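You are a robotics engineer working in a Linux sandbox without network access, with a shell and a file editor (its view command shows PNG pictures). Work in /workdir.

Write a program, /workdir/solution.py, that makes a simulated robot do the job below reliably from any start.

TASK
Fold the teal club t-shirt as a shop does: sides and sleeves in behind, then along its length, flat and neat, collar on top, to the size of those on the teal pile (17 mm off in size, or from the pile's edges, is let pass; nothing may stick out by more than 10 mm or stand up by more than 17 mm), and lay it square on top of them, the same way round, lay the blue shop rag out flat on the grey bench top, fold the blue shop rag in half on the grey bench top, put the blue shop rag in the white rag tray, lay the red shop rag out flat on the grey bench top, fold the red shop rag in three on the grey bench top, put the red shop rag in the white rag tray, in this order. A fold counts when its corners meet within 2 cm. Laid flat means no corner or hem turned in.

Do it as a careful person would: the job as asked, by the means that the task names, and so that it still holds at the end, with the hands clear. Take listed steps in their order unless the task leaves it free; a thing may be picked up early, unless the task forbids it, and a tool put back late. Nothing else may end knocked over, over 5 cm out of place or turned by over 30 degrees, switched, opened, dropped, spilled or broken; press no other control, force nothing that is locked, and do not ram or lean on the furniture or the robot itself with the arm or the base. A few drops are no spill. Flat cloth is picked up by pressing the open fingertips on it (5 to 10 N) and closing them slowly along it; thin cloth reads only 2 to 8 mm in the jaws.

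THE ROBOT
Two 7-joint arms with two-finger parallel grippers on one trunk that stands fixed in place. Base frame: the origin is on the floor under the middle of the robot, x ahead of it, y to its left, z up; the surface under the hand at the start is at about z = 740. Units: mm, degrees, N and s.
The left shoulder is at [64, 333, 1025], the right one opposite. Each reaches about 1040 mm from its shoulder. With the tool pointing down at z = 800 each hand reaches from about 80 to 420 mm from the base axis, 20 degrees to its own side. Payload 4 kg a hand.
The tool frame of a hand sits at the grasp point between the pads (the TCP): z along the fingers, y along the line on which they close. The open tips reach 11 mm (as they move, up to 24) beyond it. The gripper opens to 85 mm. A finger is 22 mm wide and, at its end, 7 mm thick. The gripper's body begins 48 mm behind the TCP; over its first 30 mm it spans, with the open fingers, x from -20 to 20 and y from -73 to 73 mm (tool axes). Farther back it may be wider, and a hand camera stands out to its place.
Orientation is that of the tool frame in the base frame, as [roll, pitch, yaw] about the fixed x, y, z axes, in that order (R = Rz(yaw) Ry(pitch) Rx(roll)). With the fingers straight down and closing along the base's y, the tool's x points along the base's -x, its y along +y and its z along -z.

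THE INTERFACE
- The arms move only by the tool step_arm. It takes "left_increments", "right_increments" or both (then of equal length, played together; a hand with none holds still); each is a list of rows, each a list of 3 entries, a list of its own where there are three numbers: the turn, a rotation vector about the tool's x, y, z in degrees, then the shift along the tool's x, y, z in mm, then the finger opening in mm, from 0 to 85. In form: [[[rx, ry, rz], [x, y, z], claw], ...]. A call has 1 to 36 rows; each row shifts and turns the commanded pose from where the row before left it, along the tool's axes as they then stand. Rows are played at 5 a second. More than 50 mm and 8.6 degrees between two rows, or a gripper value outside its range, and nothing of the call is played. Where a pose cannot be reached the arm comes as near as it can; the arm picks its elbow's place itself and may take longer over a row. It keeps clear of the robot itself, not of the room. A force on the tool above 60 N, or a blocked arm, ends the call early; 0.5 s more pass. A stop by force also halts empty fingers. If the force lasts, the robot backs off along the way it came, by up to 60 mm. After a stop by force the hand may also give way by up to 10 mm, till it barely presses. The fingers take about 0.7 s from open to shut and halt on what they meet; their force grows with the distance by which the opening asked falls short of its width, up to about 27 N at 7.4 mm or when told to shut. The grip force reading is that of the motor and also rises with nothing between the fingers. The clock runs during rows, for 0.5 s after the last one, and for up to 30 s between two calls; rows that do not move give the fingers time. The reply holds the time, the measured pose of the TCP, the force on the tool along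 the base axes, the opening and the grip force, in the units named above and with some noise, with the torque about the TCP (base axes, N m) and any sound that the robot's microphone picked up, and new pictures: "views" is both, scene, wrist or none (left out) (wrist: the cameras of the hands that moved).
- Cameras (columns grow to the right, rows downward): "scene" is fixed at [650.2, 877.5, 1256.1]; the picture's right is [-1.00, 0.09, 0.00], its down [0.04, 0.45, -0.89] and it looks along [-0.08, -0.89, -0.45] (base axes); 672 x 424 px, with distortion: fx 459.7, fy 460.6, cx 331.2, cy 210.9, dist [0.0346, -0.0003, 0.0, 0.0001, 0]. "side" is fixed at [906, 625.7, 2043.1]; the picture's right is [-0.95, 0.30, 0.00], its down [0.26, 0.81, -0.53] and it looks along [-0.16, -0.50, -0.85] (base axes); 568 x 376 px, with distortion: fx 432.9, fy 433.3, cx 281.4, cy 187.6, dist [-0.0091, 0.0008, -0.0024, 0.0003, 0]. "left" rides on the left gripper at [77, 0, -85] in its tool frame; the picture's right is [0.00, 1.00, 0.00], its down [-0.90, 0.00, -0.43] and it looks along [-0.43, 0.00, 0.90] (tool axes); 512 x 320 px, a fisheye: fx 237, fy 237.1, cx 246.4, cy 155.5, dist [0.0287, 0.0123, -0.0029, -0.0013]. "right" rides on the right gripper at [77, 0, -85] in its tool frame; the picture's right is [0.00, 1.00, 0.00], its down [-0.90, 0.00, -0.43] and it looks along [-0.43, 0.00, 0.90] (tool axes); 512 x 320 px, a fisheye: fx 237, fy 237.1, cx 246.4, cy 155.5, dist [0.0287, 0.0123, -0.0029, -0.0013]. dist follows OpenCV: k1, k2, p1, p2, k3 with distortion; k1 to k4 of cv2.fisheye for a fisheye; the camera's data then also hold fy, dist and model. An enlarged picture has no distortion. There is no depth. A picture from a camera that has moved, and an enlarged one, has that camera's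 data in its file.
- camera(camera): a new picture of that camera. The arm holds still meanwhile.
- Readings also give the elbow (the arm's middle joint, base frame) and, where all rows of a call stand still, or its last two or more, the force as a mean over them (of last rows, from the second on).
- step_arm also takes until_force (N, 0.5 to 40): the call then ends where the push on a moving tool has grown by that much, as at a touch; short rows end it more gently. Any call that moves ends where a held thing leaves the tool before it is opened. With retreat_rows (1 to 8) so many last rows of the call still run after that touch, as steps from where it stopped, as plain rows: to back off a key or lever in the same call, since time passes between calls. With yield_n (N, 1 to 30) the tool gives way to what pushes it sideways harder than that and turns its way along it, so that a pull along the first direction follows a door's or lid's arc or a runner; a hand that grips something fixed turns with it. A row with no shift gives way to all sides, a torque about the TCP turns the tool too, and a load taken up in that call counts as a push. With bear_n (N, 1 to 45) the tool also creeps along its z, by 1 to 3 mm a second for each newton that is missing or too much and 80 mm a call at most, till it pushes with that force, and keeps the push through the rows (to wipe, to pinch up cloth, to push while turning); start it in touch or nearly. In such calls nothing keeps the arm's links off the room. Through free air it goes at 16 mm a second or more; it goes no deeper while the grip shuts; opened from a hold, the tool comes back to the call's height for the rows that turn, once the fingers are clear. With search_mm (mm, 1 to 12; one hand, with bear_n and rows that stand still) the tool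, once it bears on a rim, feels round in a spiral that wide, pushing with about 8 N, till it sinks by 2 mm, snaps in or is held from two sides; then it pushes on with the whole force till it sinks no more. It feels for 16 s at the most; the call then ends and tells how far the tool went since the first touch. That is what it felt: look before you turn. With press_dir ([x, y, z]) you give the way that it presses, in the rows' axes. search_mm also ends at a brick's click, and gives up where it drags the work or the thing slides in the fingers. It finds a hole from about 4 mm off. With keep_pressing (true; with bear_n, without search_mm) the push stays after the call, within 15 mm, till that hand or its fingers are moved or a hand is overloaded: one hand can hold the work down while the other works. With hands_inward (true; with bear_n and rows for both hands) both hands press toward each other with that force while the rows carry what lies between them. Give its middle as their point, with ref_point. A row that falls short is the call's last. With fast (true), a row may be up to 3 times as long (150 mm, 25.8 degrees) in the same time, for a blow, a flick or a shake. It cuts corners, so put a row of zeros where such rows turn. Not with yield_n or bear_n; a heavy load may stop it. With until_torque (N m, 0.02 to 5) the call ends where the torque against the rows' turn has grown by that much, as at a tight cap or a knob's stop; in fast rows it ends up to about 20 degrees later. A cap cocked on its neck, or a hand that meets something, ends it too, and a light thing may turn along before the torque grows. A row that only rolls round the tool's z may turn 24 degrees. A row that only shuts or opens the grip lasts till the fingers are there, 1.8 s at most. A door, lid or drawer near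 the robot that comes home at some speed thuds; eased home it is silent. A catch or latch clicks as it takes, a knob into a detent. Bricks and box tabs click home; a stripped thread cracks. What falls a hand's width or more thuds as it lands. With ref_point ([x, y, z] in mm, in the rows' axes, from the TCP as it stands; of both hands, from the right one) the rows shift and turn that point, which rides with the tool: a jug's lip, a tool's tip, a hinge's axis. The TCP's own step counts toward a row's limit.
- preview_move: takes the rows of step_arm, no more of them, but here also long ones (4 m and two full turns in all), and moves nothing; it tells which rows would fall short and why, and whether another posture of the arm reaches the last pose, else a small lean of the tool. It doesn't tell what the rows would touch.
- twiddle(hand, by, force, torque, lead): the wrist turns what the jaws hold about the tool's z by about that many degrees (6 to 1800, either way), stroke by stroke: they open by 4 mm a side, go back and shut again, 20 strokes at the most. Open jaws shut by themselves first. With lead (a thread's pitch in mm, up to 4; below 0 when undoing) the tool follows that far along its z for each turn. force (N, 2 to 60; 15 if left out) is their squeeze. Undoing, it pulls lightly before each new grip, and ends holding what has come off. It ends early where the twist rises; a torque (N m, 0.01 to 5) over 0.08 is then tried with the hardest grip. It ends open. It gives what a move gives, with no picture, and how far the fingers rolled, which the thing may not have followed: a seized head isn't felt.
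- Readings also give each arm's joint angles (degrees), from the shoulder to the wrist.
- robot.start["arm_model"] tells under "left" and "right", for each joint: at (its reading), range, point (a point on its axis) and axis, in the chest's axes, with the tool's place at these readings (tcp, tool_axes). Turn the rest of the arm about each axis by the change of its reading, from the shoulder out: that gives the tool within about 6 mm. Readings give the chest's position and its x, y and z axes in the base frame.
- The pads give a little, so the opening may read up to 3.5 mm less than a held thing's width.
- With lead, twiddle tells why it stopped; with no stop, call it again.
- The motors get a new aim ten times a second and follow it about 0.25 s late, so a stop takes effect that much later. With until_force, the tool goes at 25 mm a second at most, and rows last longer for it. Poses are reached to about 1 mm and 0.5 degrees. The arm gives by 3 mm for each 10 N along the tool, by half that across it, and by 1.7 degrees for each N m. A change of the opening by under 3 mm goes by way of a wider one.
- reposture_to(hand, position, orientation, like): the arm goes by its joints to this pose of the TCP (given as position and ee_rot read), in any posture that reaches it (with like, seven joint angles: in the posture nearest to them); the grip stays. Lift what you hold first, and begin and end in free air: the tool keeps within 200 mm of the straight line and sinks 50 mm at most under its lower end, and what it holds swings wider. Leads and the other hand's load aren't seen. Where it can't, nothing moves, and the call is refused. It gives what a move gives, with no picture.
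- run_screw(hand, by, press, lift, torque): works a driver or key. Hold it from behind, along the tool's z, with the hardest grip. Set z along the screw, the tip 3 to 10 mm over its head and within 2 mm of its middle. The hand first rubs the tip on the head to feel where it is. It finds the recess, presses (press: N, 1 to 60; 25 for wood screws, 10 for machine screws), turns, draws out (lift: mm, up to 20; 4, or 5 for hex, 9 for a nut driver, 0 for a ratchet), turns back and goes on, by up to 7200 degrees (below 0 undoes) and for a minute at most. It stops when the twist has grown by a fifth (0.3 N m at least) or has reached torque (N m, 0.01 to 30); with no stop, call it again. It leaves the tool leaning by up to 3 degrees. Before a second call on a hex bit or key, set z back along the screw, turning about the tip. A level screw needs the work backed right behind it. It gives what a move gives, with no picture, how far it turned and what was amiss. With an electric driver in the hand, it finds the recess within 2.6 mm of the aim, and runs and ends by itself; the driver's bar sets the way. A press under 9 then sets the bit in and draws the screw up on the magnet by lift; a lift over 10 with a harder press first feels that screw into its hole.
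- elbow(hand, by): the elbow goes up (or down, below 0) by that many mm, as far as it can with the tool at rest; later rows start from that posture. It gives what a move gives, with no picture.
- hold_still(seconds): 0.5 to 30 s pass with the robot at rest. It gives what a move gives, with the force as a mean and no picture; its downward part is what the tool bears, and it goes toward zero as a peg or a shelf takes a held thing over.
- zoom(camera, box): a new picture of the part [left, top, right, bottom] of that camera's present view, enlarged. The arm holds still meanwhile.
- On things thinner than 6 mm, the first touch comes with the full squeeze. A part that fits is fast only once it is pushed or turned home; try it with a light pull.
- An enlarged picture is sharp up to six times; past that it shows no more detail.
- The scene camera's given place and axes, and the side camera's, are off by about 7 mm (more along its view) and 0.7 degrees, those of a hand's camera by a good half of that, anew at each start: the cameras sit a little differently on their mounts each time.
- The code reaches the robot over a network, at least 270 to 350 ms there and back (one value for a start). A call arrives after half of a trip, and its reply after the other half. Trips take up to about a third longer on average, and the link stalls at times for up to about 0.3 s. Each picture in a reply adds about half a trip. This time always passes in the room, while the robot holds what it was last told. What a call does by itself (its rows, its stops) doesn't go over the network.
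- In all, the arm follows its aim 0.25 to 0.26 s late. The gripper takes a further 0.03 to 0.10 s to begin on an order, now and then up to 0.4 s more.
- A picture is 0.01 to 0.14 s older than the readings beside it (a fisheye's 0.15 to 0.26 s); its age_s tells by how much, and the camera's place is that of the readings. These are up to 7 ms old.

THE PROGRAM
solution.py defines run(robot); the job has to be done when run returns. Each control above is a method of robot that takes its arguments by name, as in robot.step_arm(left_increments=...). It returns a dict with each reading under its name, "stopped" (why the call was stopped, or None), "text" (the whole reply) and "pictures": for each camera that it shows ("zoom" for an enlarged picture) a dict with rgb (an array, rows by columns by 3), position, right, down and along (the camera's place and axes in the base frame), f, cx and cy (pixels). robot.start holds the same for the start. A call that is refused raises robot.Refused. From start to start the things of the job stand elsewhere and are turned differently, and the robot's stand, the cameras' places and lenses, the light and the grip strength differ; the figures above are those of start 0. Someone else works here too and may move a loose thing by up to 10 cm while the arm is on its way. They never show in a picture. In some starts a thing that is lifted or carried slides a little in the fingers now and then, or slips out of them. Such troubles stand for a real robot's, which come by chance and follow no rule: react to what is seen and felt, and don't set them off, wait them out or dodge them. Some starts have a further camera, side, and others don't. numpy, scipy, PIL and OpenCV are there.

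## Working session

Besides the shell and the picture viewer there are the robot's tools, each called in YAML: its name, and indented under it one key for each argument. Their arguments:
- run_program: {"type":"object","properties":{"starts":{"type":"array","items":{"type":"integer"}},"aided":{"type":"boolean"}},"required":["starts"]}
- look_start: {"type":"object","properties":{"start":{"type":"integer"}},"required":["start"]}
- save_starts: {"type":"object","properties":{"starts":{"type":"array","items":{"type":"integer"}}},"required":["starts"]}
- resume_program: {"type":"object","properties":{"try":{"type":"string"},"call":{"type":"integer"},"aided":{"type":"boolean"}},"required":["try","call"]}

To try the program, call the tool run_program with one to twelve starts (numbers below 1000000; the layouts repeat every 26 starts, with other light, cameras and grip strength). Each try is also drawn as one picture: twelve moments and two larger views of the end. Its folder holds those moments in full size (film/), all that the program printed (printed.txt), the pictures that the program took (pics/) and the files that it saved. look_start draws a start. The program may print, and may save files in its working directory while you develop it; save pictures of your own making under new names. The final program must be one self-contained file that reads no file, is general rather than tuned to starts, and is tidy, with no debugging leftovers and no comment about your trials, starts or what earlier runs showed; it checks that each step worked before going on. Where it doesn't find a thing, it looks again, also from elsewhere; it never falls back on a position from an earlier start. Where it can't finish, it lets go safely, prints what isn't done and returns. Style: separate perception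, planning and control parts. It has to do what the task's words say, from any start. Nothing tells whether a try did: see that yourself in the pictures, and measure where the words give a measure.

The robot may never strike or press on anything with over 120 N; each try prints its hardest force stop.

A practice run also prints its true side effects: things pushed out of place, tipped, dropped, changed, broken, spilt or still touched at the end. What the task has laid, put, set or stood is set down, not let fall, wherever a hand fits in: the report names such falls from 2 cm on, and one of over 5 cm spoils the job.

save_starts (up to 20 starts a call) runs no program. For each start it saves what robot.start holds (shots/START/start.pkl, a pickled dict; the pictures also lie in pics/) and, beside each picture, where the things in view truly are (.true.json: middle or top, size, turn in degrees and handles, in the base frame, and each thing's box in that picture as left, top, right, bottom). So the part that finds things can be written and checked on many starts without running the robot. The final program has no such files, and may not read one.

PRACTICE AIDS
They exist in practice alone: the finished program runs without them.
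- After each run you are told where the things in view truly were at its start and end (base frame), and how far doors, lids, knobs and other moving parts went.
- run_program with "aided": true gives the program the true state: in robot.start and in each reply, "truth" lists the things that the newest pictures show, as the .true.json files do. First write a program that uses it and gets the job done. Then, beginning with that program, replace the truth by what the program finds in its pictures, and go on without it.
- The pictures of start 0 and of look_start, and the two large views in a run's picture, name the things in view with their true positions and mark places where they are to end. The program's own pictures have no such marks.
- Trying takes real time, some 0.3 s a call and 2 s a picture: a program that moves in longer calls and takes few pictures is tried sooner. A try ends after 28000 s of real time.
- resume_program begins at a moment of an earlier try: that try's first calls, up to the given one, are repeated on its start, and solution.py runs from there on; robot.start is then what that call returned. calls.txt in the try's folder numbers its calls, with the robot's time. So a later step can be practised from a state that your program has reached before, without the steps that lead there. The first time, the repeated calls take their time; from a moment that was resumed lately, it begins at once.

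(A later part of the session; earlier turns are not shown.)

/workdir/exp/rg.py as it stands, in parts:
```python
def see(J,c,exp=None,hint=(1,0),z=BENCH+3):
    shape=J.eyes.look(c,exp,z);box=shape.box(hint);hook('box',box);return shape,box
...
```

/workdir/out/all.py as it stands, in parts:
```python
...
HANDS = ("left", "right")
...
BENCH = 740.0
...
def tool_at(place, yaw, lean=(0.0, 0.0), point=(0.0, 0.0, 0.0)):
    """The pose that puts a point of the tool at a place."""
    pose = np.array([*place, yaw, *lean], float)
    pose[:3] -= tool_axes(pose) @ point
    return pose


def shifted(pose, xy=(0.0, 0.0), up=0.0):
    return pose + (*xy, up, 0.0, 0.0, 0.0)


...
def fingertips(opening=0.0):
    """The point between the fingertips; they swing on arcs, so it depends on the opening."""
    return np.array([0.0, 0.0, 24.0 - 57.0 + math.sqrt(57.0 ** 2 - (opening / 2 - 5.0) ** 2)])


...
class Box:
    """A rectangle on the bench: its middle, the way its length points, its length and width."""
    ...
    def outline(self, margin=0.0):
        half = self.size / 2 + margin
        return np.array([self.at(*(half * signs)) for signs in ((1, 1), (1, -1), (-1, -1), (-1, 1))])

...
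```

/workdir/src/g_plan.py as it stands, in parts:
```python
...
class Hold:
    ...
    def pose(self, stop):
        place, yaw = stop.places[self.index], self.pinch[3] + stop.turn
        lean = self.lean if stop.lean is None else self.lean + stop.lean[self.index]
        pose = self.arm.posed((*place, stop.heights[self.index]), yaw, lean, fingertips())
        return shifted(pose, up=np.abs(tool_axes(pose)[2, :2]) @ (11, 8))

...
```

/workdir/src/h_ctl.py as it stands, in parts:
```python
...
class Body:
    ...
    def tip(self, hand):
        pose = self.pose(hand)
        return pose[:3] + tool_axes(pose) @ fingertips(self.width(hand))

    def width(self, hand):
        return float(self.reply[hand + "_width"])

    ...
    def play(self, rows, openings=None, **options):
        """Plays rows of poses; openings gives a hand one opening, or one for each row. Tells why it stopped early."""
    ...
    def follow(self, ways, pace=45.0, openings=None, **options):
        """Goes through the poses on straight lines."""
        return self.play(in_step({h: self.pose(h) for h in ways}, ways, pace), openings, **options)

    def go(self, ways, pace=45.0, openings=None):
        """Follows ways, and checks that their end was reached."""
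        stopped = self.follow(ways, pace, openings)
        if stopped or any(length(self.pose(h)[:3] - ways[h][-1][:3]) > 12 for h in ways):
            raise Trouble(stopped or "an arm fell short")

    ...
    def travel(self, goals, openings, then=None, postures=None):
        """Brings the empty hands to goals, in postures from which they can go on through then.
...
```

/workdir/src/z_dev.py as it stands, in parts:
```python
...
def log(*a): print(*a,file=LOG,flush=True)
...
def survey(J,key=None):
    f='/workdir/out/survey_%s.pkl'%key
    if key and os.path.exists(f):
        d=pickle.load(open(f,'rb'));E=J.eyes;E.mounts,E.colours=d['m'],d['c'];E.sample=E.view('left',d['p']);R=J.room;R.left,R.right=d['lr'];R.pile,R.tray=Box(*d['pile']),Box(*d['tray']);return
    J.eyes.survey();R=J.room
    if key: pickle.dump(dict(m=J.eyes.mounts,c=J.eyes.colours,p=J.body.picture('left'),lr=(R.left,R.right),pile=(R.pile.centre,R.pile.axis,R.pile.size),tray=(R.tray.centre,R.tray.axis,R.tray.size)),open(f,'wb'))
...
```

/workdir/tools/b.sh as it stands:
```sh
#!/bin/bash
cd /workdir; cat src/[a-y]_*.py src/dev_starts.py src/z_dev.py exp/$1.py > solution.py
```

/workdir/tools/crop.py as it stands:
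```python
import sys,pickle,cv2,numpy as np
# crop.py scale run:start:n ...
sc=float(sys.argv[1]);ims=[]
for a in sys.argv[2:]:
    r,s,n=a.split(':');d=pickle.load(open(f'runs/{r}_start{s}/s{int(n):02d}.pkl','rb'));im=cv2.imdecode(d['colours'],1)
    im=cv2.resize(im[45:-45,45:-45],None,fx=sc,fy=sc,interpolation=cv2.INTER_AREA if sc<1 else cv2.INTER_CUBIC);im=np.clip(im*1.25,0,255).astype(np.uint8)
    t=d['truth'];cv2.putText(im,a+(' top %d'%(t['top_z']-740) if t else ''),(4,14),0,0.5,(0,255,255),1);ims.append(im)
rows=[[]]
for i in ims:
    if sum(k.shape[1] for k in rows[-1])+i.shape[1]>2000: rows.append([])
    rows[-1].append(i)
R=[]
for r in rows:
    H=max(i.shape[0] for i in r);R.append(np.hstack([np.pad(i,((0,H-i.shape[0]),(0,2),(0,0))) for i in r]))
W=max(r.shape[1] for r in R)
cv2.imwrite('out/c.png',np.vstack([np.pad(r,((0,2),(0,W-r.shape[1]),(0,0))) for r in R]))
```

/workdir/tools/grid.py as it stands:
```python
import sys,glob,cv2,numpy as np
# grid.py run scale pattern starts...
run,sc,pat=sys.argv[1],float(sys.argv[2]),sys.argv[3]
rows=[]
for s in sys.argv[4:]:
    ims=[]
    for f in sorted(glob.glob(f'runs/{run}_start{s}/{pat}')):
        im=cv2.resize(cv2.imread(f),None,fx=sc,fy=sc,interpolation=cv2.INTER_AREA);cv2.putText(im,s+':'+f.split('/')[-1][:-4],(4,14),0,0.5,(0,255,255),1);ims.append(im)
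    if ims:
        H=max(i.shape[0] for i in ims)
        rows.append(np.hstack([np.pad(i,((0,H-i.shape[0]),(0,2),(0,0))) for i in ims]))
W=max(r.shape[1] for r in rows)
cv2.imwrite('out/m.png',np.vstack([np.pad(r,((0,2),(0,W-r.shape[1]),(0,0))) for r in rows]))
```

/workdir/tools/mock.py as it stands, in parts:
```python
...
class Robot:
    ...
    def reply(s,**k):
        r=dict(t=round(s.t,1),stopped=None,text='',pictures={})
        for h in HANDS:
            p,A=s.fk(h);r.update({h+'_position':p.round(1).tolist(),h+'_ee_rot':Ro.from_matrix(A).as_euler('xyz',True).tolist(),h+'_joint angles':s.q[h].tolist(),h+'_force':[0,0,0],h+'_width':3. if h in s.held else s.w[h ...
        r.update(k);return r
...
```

View /workdir/runs/017_start15/film.png

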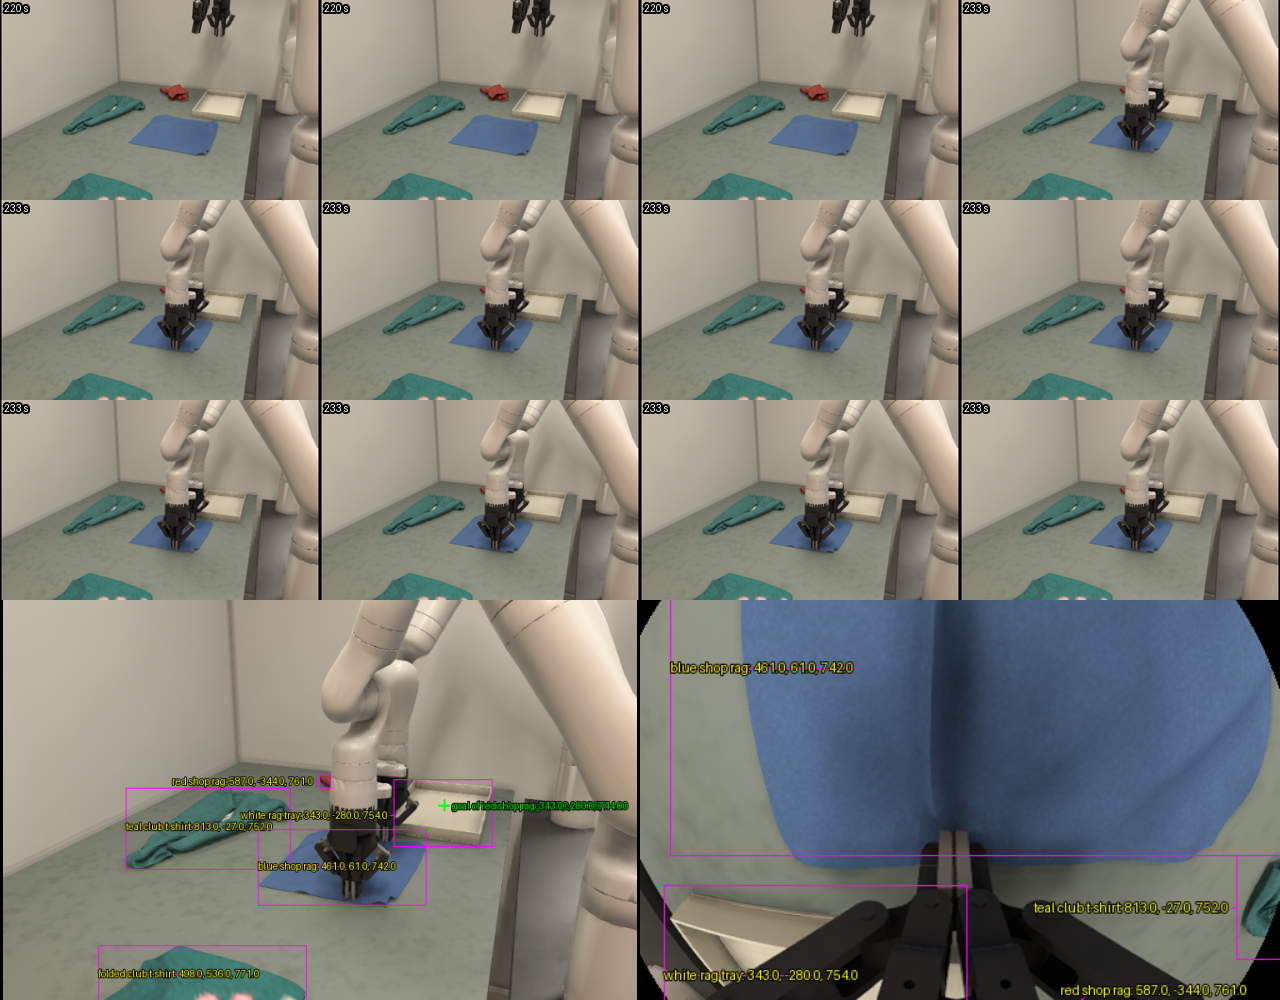

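```bash
cd /workdir; cat exp/rg.py > exp/e15.py; cat >> exp/e15.py <<'EOF'
def trial(J,spots,opening,tilt,slide,press,n):
    b=J.body;H=HANDS;yaw=dict(left=90,right=270)
    P={h:tool_at((*spots[h],BENCH+9),yaw[h],(tilt,0),fingertips(opening)) for h in H}
    if b.pose('left')[2]>900: b.travel(P,dict.fromkeys(H,opening))
    else: b.go({h:[shifted(P[h],up=12),P[h]] for h in H},openings=dict.fromkeys(H,opening))
    T0={h:np.array(b.reply[h+'_ft_torque']) for h in H}
    b.play({h:[shifted(b.pose(h),(0.3*(k%2),0),-2.5*min(k+1,2)) for k in range(4)] for h in H},bear_n=press)
    m={h:(b.reply[h+'_force'][2],np.array(b.reply[h+'_ft_torque'])[1],b.pose(h)[4],b.tip(h)[2]) for h in H}
    sh=np.r_[np.linspace(1,0,n+1)[1:],0]
    for _ in range(2):
        if not b.play({h:[shifted(b.pose(h),((1-s)*slide*opening/2+0.3*(k%2),0)) for k,s in enumerate(sh)] for h in H},dict.fromkeys(H,sh*opening),bear_n=press): break
        sh=np.zeros(3)
    log('TRIAL open',opening,'tilt',tilt,'slide',slide,'press',press,'n',n,*['| %s Fz %.1f arm %.0f lean %.1f tip %.1f -> w %.1f Fz %.1f'%(h[0],m[h][0],-m[h][1]/m[h][0]*1000,m[h][2],m[h][3],b.width(h),b.reply[h+'_force'][2]) for h in H])
    sh=np.array([0.2,0.4,0.6,0.8,1,1]);o=opening*1.15
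    if b.play({h:[shifted(b.pose(h),(-s*slide*o/2+0.3*(k%2),0)) for k,s in enumerate(sh)] for h in H},dict.fromkeys(H,sh*o),bear_n=press): b.play({h:[b.pose(h)]*3 for h in H},dict.fromkeys(H,o))
    b.follow({h:[shifted(b.pose(h),up=14)] for h in H})
def main(J,start):
    survey(J,'15');c='blue';rng=np.random.default_rng(1)
    for k,(o,t,s,p,n) in enumerate([(40,0,1,7,5),(40,0,0,7,5),(40,2,1,7,5),(40,-2,1,7,5),(40,0,1,7,12),(40,0,1,10,5),(40,2,0,7,5),(30,0,0,7,5),(30,0,0,10,12),(30,2,1,7,5),(30,0,1,7,5),(24,0,0,7,5),(24,0,0,10,12),(24,2,1,10,12),(40,0,-1,7,5),(40,-2,-1,7,5)]):
        x=400+(k*37)%110
        trial(J,dict(left=(x,175),right=(x,-52)),o,t,s,p,n)
    see(J,c,Box((450,60),(1,0),(280,280)).outline(),(-1,0))
EOF
tools/b.sh e15
```

```text
(no output)
```

resume_program:
  try: "011_start15"
  call: 69
  aided: true

```text
start 15: the program ran to its end; ended at 407 s after 84 calls; force stops 0; side effects: none; picture: runs/018_start15/film.png
truly, at the start (base frame, mm): teal club t-shirt middle [393.0, 112.0, 772.0], its own corners (two of the hem, then the upper outer ends) [[373.0, 189.0, 741.0], [395.0, 119.0, 741.0], [306.0, 44.0, 741.0], [457.0, 181.0, 741.0]], the middle of its top edge [387.0, 25.0, 745.0], 20% lying open; blue shop rag middle [639.0, 495.0, 767.0], its own corners [[680.0, 426.0, 743.0], [665.0, 538.0, 741.0], [528.0, 517.0, 782.0], [576.0, 401.0, 743.0]], 26% lying open; grey bench top top [610.0, 90.0, 740.0], turned -90.0 degrees; white rag tray top [343.0, -280.0, 744.0], turned -90.0 degrees; red shop rag middle [587.0, -344.0, 761.0], its own corners [[575.0, -344.0, 741.0], [520.0, -306.0, 761.0], [517.0, -348.0, 768.0], [706.0, -402.0, 752.0]], 22% lying open; white rag tray middle [343.0, -280.0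, 754.0], turned -90.0 degrees
truly, at the end (base frame, mm): teal club t-shirt middle [813.0, -27.0, 752.0], its own corners (two of the hem, then the upper outer ends) [[889.0, -48.0, 742.0], [670.0, -94.0, 748.0], [830.0, -216.0, 750.0], [860.0, 214.0, 754.0]], the middle of its top edge [797.0, -28.0, 751.0], 42% lying open; blue shop rag middle [438.0, 65.0, 743.0], its own corners [[321.0, -61.0, 741.0], [539.0, -80.0, 741.0], [569.0, 186.0, 742.0], [335.0, 203.0, 743.0]], 85% lying open; grey bench top top [610.0, 90.0, 740.0], turned -90.0 degrees; white rag tray top [343.0, -280.0, 744.0], turned -90.0 degrees; red shop rag middle [587.0, -344.0, 761.0], its own corners [[575.0, -344.0, 741.0], [520.0, -306.0, 761.0], [517.0, -348.0, 768.0], [706.0, -402.0, 752.0]], 22% lying open; white rag tray middle [343.0, -280.0, 754.0], turned -90.0 degrees
```

```bash
cd /workdir; grep -v '^  #' runs/018_start15/log.txt | tail -n +2; python3 tools/crop.py 1.5 018:15:1
```

```text
TRIAL open 40 tilt 0 slide 1 press 7 n 5 | l Fz 7.7 arm -16 lean 0.1 tip 742.0 -> w 3.1 Fz 8.3 | r Fz 7.6 arm -8 lean -0.0 tip 742.2 -> w 1.7 Fz 7.0
TRIAL open 40 tilt 0 slide 0 press 7 n 5 | l Fz 9.8 arm -11 lean 0.1 tip 741.9 -> w 1.7 Fz 6.6 | r Fz 9.0 arm -6 lean 0.0 tip 741.9 -> w 2.4 Fz 6.5
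TRIAL open 40 tilt 2 slide 1 press 7 n 5 | l Fz 8.0 arm -26 lean 1.7 tip 742.4 -> w 0.3 Fz 6.7 | r Fz 8.9 arm -29 lean 1.7 tip 742.4 -> w 0.2 Fz 7.5
TRIAL open 40 tilt -2 slide 1 press 7 n 5 | l Fz 8.3 arm 24 lean -1.6 tip 742.3 -> w 2.9 Fz 7.8 | r Fz 7.9 arm 29 lean -1.6 tip 741.9 -> w 2.9 Fz 6.4
TRIAL open 40 tilt 0 slide 1 press 7 n 12 | l Fz 9.9 arm -8 lean -0.2 tip 741.9 -> w 2.5 Fz 5.9 | r Fz 7.8 arm -13 lean 0.1 tip 741.9 -> w 2.5 Fz 7.4
TRIAL open 40 tilt 0 slide 1 press 10 n 5 | l Fz 12.6 arm -13 lean 0.0 tip 742.0 -> w 2.5 Fz 10.1 | r Fz 11.3 arm -11 lean -0.2 tip 742.0 -> w 3.0 Fz 10.6
TRIAL open 40 tilt 2 slide 0 press 7 n 5 | l Fz 7.3 arm -23 lean 1.8 tip 742.7 -> w 3.3 Fz 7.7 | r Fz 8.6 arm -23 lean 1.5 tip 742.4 -> w 3.4 Fz 6.6
TRIAL open 30 tilt 0 slide 0 press 7 n 5 | l Fz 7.4 arm 3 lean -0.0 tip 741.9 -> w 0.0 Fz 7.2 | r Fz 8.1 arm -25 lean 0.1 tip 742.6 -> w 0.1 Fz 7.4
TRIAL open 30 tilt 0 slide 0 press 10 n 12 | l Fz 11.5 arm -8 lean 0.1 tip 741.9 -> w 0.6 Fz 10.7 | r Fz 11.5 arm -16 lean 0.0 tip 741.7 -> w 2.0 Fz 9.4
TRIAL open 30 tilt 2 slide 1 press 7 n 5 | l Fz 8.4 arm -20 lean 1.9 tip 742.2 -> w 2.1 Fz 6.5 | r Fz 9.0 arm -20 lean 1.9 tip 742.4 -> w 3.1 Fz 7.3
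TRIAL open 30 tilt 0 slide 1 press 7 n 5 | l Fz 7.5 arm -0 lean -0.1 tip 741.7 -> w 0.0 Fz 8.7 | r Fz 9.3 arm -8 lean 0.1 tip 741.7 -> w 2.5 Fz 8.7
TRIAL open 24 tilt 0 slide 0 press 7 n 5 | l Fz 8.9 arm -6 lean -0.0 tip 741.9 -> w 0.1 Fz 7.5 | r Fz 8.1 arm -6 lean 0.0 tip 741.7 -> w 0.1 Fz 7.0
TRIAL open 24 tilt 0 slide 0 press 10 n 12 | l Fz 11.9 arm 1 lean 0.2 tip 741.9 -> w 1.6 Fz 9.3 | r Fz 11.2 arm -17 lean -0.2 tip 742.5 -> w 0.3 Fz 10.2
TRIAL open 24 tilt 2 slide 1 press 10 n 12 | l Fz 11.3 arm -17 lean 1.7 tip 742.1 -> w 0.0 Fz 9.2 | r Fz 12.0 arm -22 lean 1.8 tip 742.1 -> w 2.3 Fz 11.9
TRIAL open 40 tilt 0 slide -1 press 7 n 5 | l Fz 9.6 arm -9 lean 0.1 tip 741.7 -> w 2.3 Fz 7.8 | r Fz 9.5 arm -9 lean 0.1 tip 742.0 -> w 2.3 Fz 6.0
TRIAL open 40 tilt -2 slide -1 press 7 n 5 | l Fz 7.9 arm 24 lean -1.6 tip 742.1 -> w 2.6 Fz 5.9 | r Fz 7.8 arm 29 lean -1.5 tip 742.2 -> w 3.4 Fz 6.2
LOOK 1 blue t 405.4 area 63736 views 2 [[321.0, -61.0, 741.0], [539.0, -80.0, 741.0], [569.0, 186.0, 742.0], [335.0, 203.0, 743.0]] None open 0.85 top 758.0
BOX [435.5  63.7] 174.2 [234.7 276.1]
```

```bash
cd /workdir; head -24 exp/e9.py; cat tools/t_map.py; cat tools/m.sh; python3 tools/grid.py 011 0.3 'o*.jpg' 1 16 8 2
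```

```text
def shirt(J):
    J.clear_pile();exp=held=None
    for i in range(8):
        shape=J.eyes.look('teal',exp)
        lie=shape.fit(SHIRT)[0]
        if lie.score>0.95 and not shape.printed and abs(wrap(lie.angle-180*V['far']))<50: hook('fit',shape,lie,lie,lie);break
        try: exp,held=J.open_shirt(shape,held)
        except Trouble as e: log('TROUBLE',e);J.fingers.put_down();exp=held=None
    V['snap']=True
    out=lie.way((200,0),(0,1));J.fold_side(shape,lie,1,lie.at((200,V['W']/2)),out)
    shape=J.eyes.look('teal');old=lie;lie=shape.refit(SHIRT,[*old.origin,old.angle,heading(out),92]);hook('fit',shape,lie,old,lie)
    if lie.score<0.93 or abs(wrap(lie.angle-old.angle))>15: log('OLD');lie=old
    E=np.array([shape.edge(old.at((d,92)),out,30) for d in np.linspace(70,400,12)]);ax=unit(E[-4:].mean(0)-E[:4].mean(0));o2=-left_of(ax)*np.sign(left_of(ax)@out)
    log('CREASE',(E-old.origin)@out)
    J.fold_side(shape,lie,-1,E.mean(0)+o2*V['W'],o2)
    shape=J.eyes.look('teal');strip=shape.box(-ax);hook('box',strip)
    J.fold_hem(shape,strip)
    shape=J.eyes.look('teal',z=BENCH+10);packet=shape.box(-strip.axis);hook('box',packet);l=packet.local(shape.rim)[:,0]
    packet=Box(packet.at((packet.size[0]/2+l.min())/2,0),packet.axis,(packet.size[0]/2-l.min(),packet.size[1]))
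    goal=J.onto_pile(shape,packet)
    shape=J.eyes.look('teal',goal.outline(),z=PILE_TOP+10,with_pile=True);hook('box',shape.box(J.room.pile.axis),J.room.pile.centre,heading(J.room.pile.axis))
def rag(J,c):
    exp=held=None
import sys;sys.path.insert(0,'tools');from load import load;load(globals())
import pickle
exec(open('src/z_dev.py').read().split('NAMES=')[0])
s=pickle.load(open('shots/0/start.pkl','rb'));arms={h:Arm(s['arm_model'][h],np.array(s['chest position'])) for h in HANDS};room=Room();room.right=-530
def cost(grips,goals):
    st=fold_stops(grips,goals,BENCH+2);H=plan_holds(arms,room,grips,st)
    if not H: return 99
    return max(max(length(h.pinch[4:]),length(h.pose(st[-1])[4:])) for h in H)
for ang in eval(sys.argv[1]):
  print('angle',ang)
  for cx in (460,520,580):
    row=[]
    for cy in (-40,40,120,200):
        lie=Lie(SHIRT,*(np.array([cx,cy])-215*direction(ang)),ang);c=[]
        for side in(1,-1):
            o=lie.way((200,0),(0,side));G=[Grip(lie.spread((d,side*a)),o,closings=(0,25,-25)) for d,a in((136,231),(415,157))]
            c.append(cost(G,[lie.spread((d,side*(184-a))) for d,a in((136,231),(415,157))]))
        o=direction(ang);c.append(cost([Grip(lie.spread((431,a)),o) for a in(72,-72)],[lie.spread((27,a)) for a in(72,-72)]))
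        row.append('%2d %2d %2d'%tuple(c))
    print(' ',cx,' | '.join(row),flush=True)
#!/bin/bash
cd /workdir
one(){ timeout 400 python3 tools/mock.py $1 $FLIP 2>&1 | tail -1 | tr '\n' ' '; echo "plans $(grep -c PLAN out/mock_$1/log.txt) repo $(grep -c reposture out/mock_$1/log.txt)"; grep -E "TROUBLE|Error|^Trouble|^NoWay${MORE}" out/mock_$1/log.txt | head -${N:-6} | cut -c1-200; }
export -f one; printf '%s\n' "$@" | xargs -P2 -I{} bash -c 'one {} > out/m_{}.txt'; for s in "$@"; do cat out/m_$s.txt; done
```

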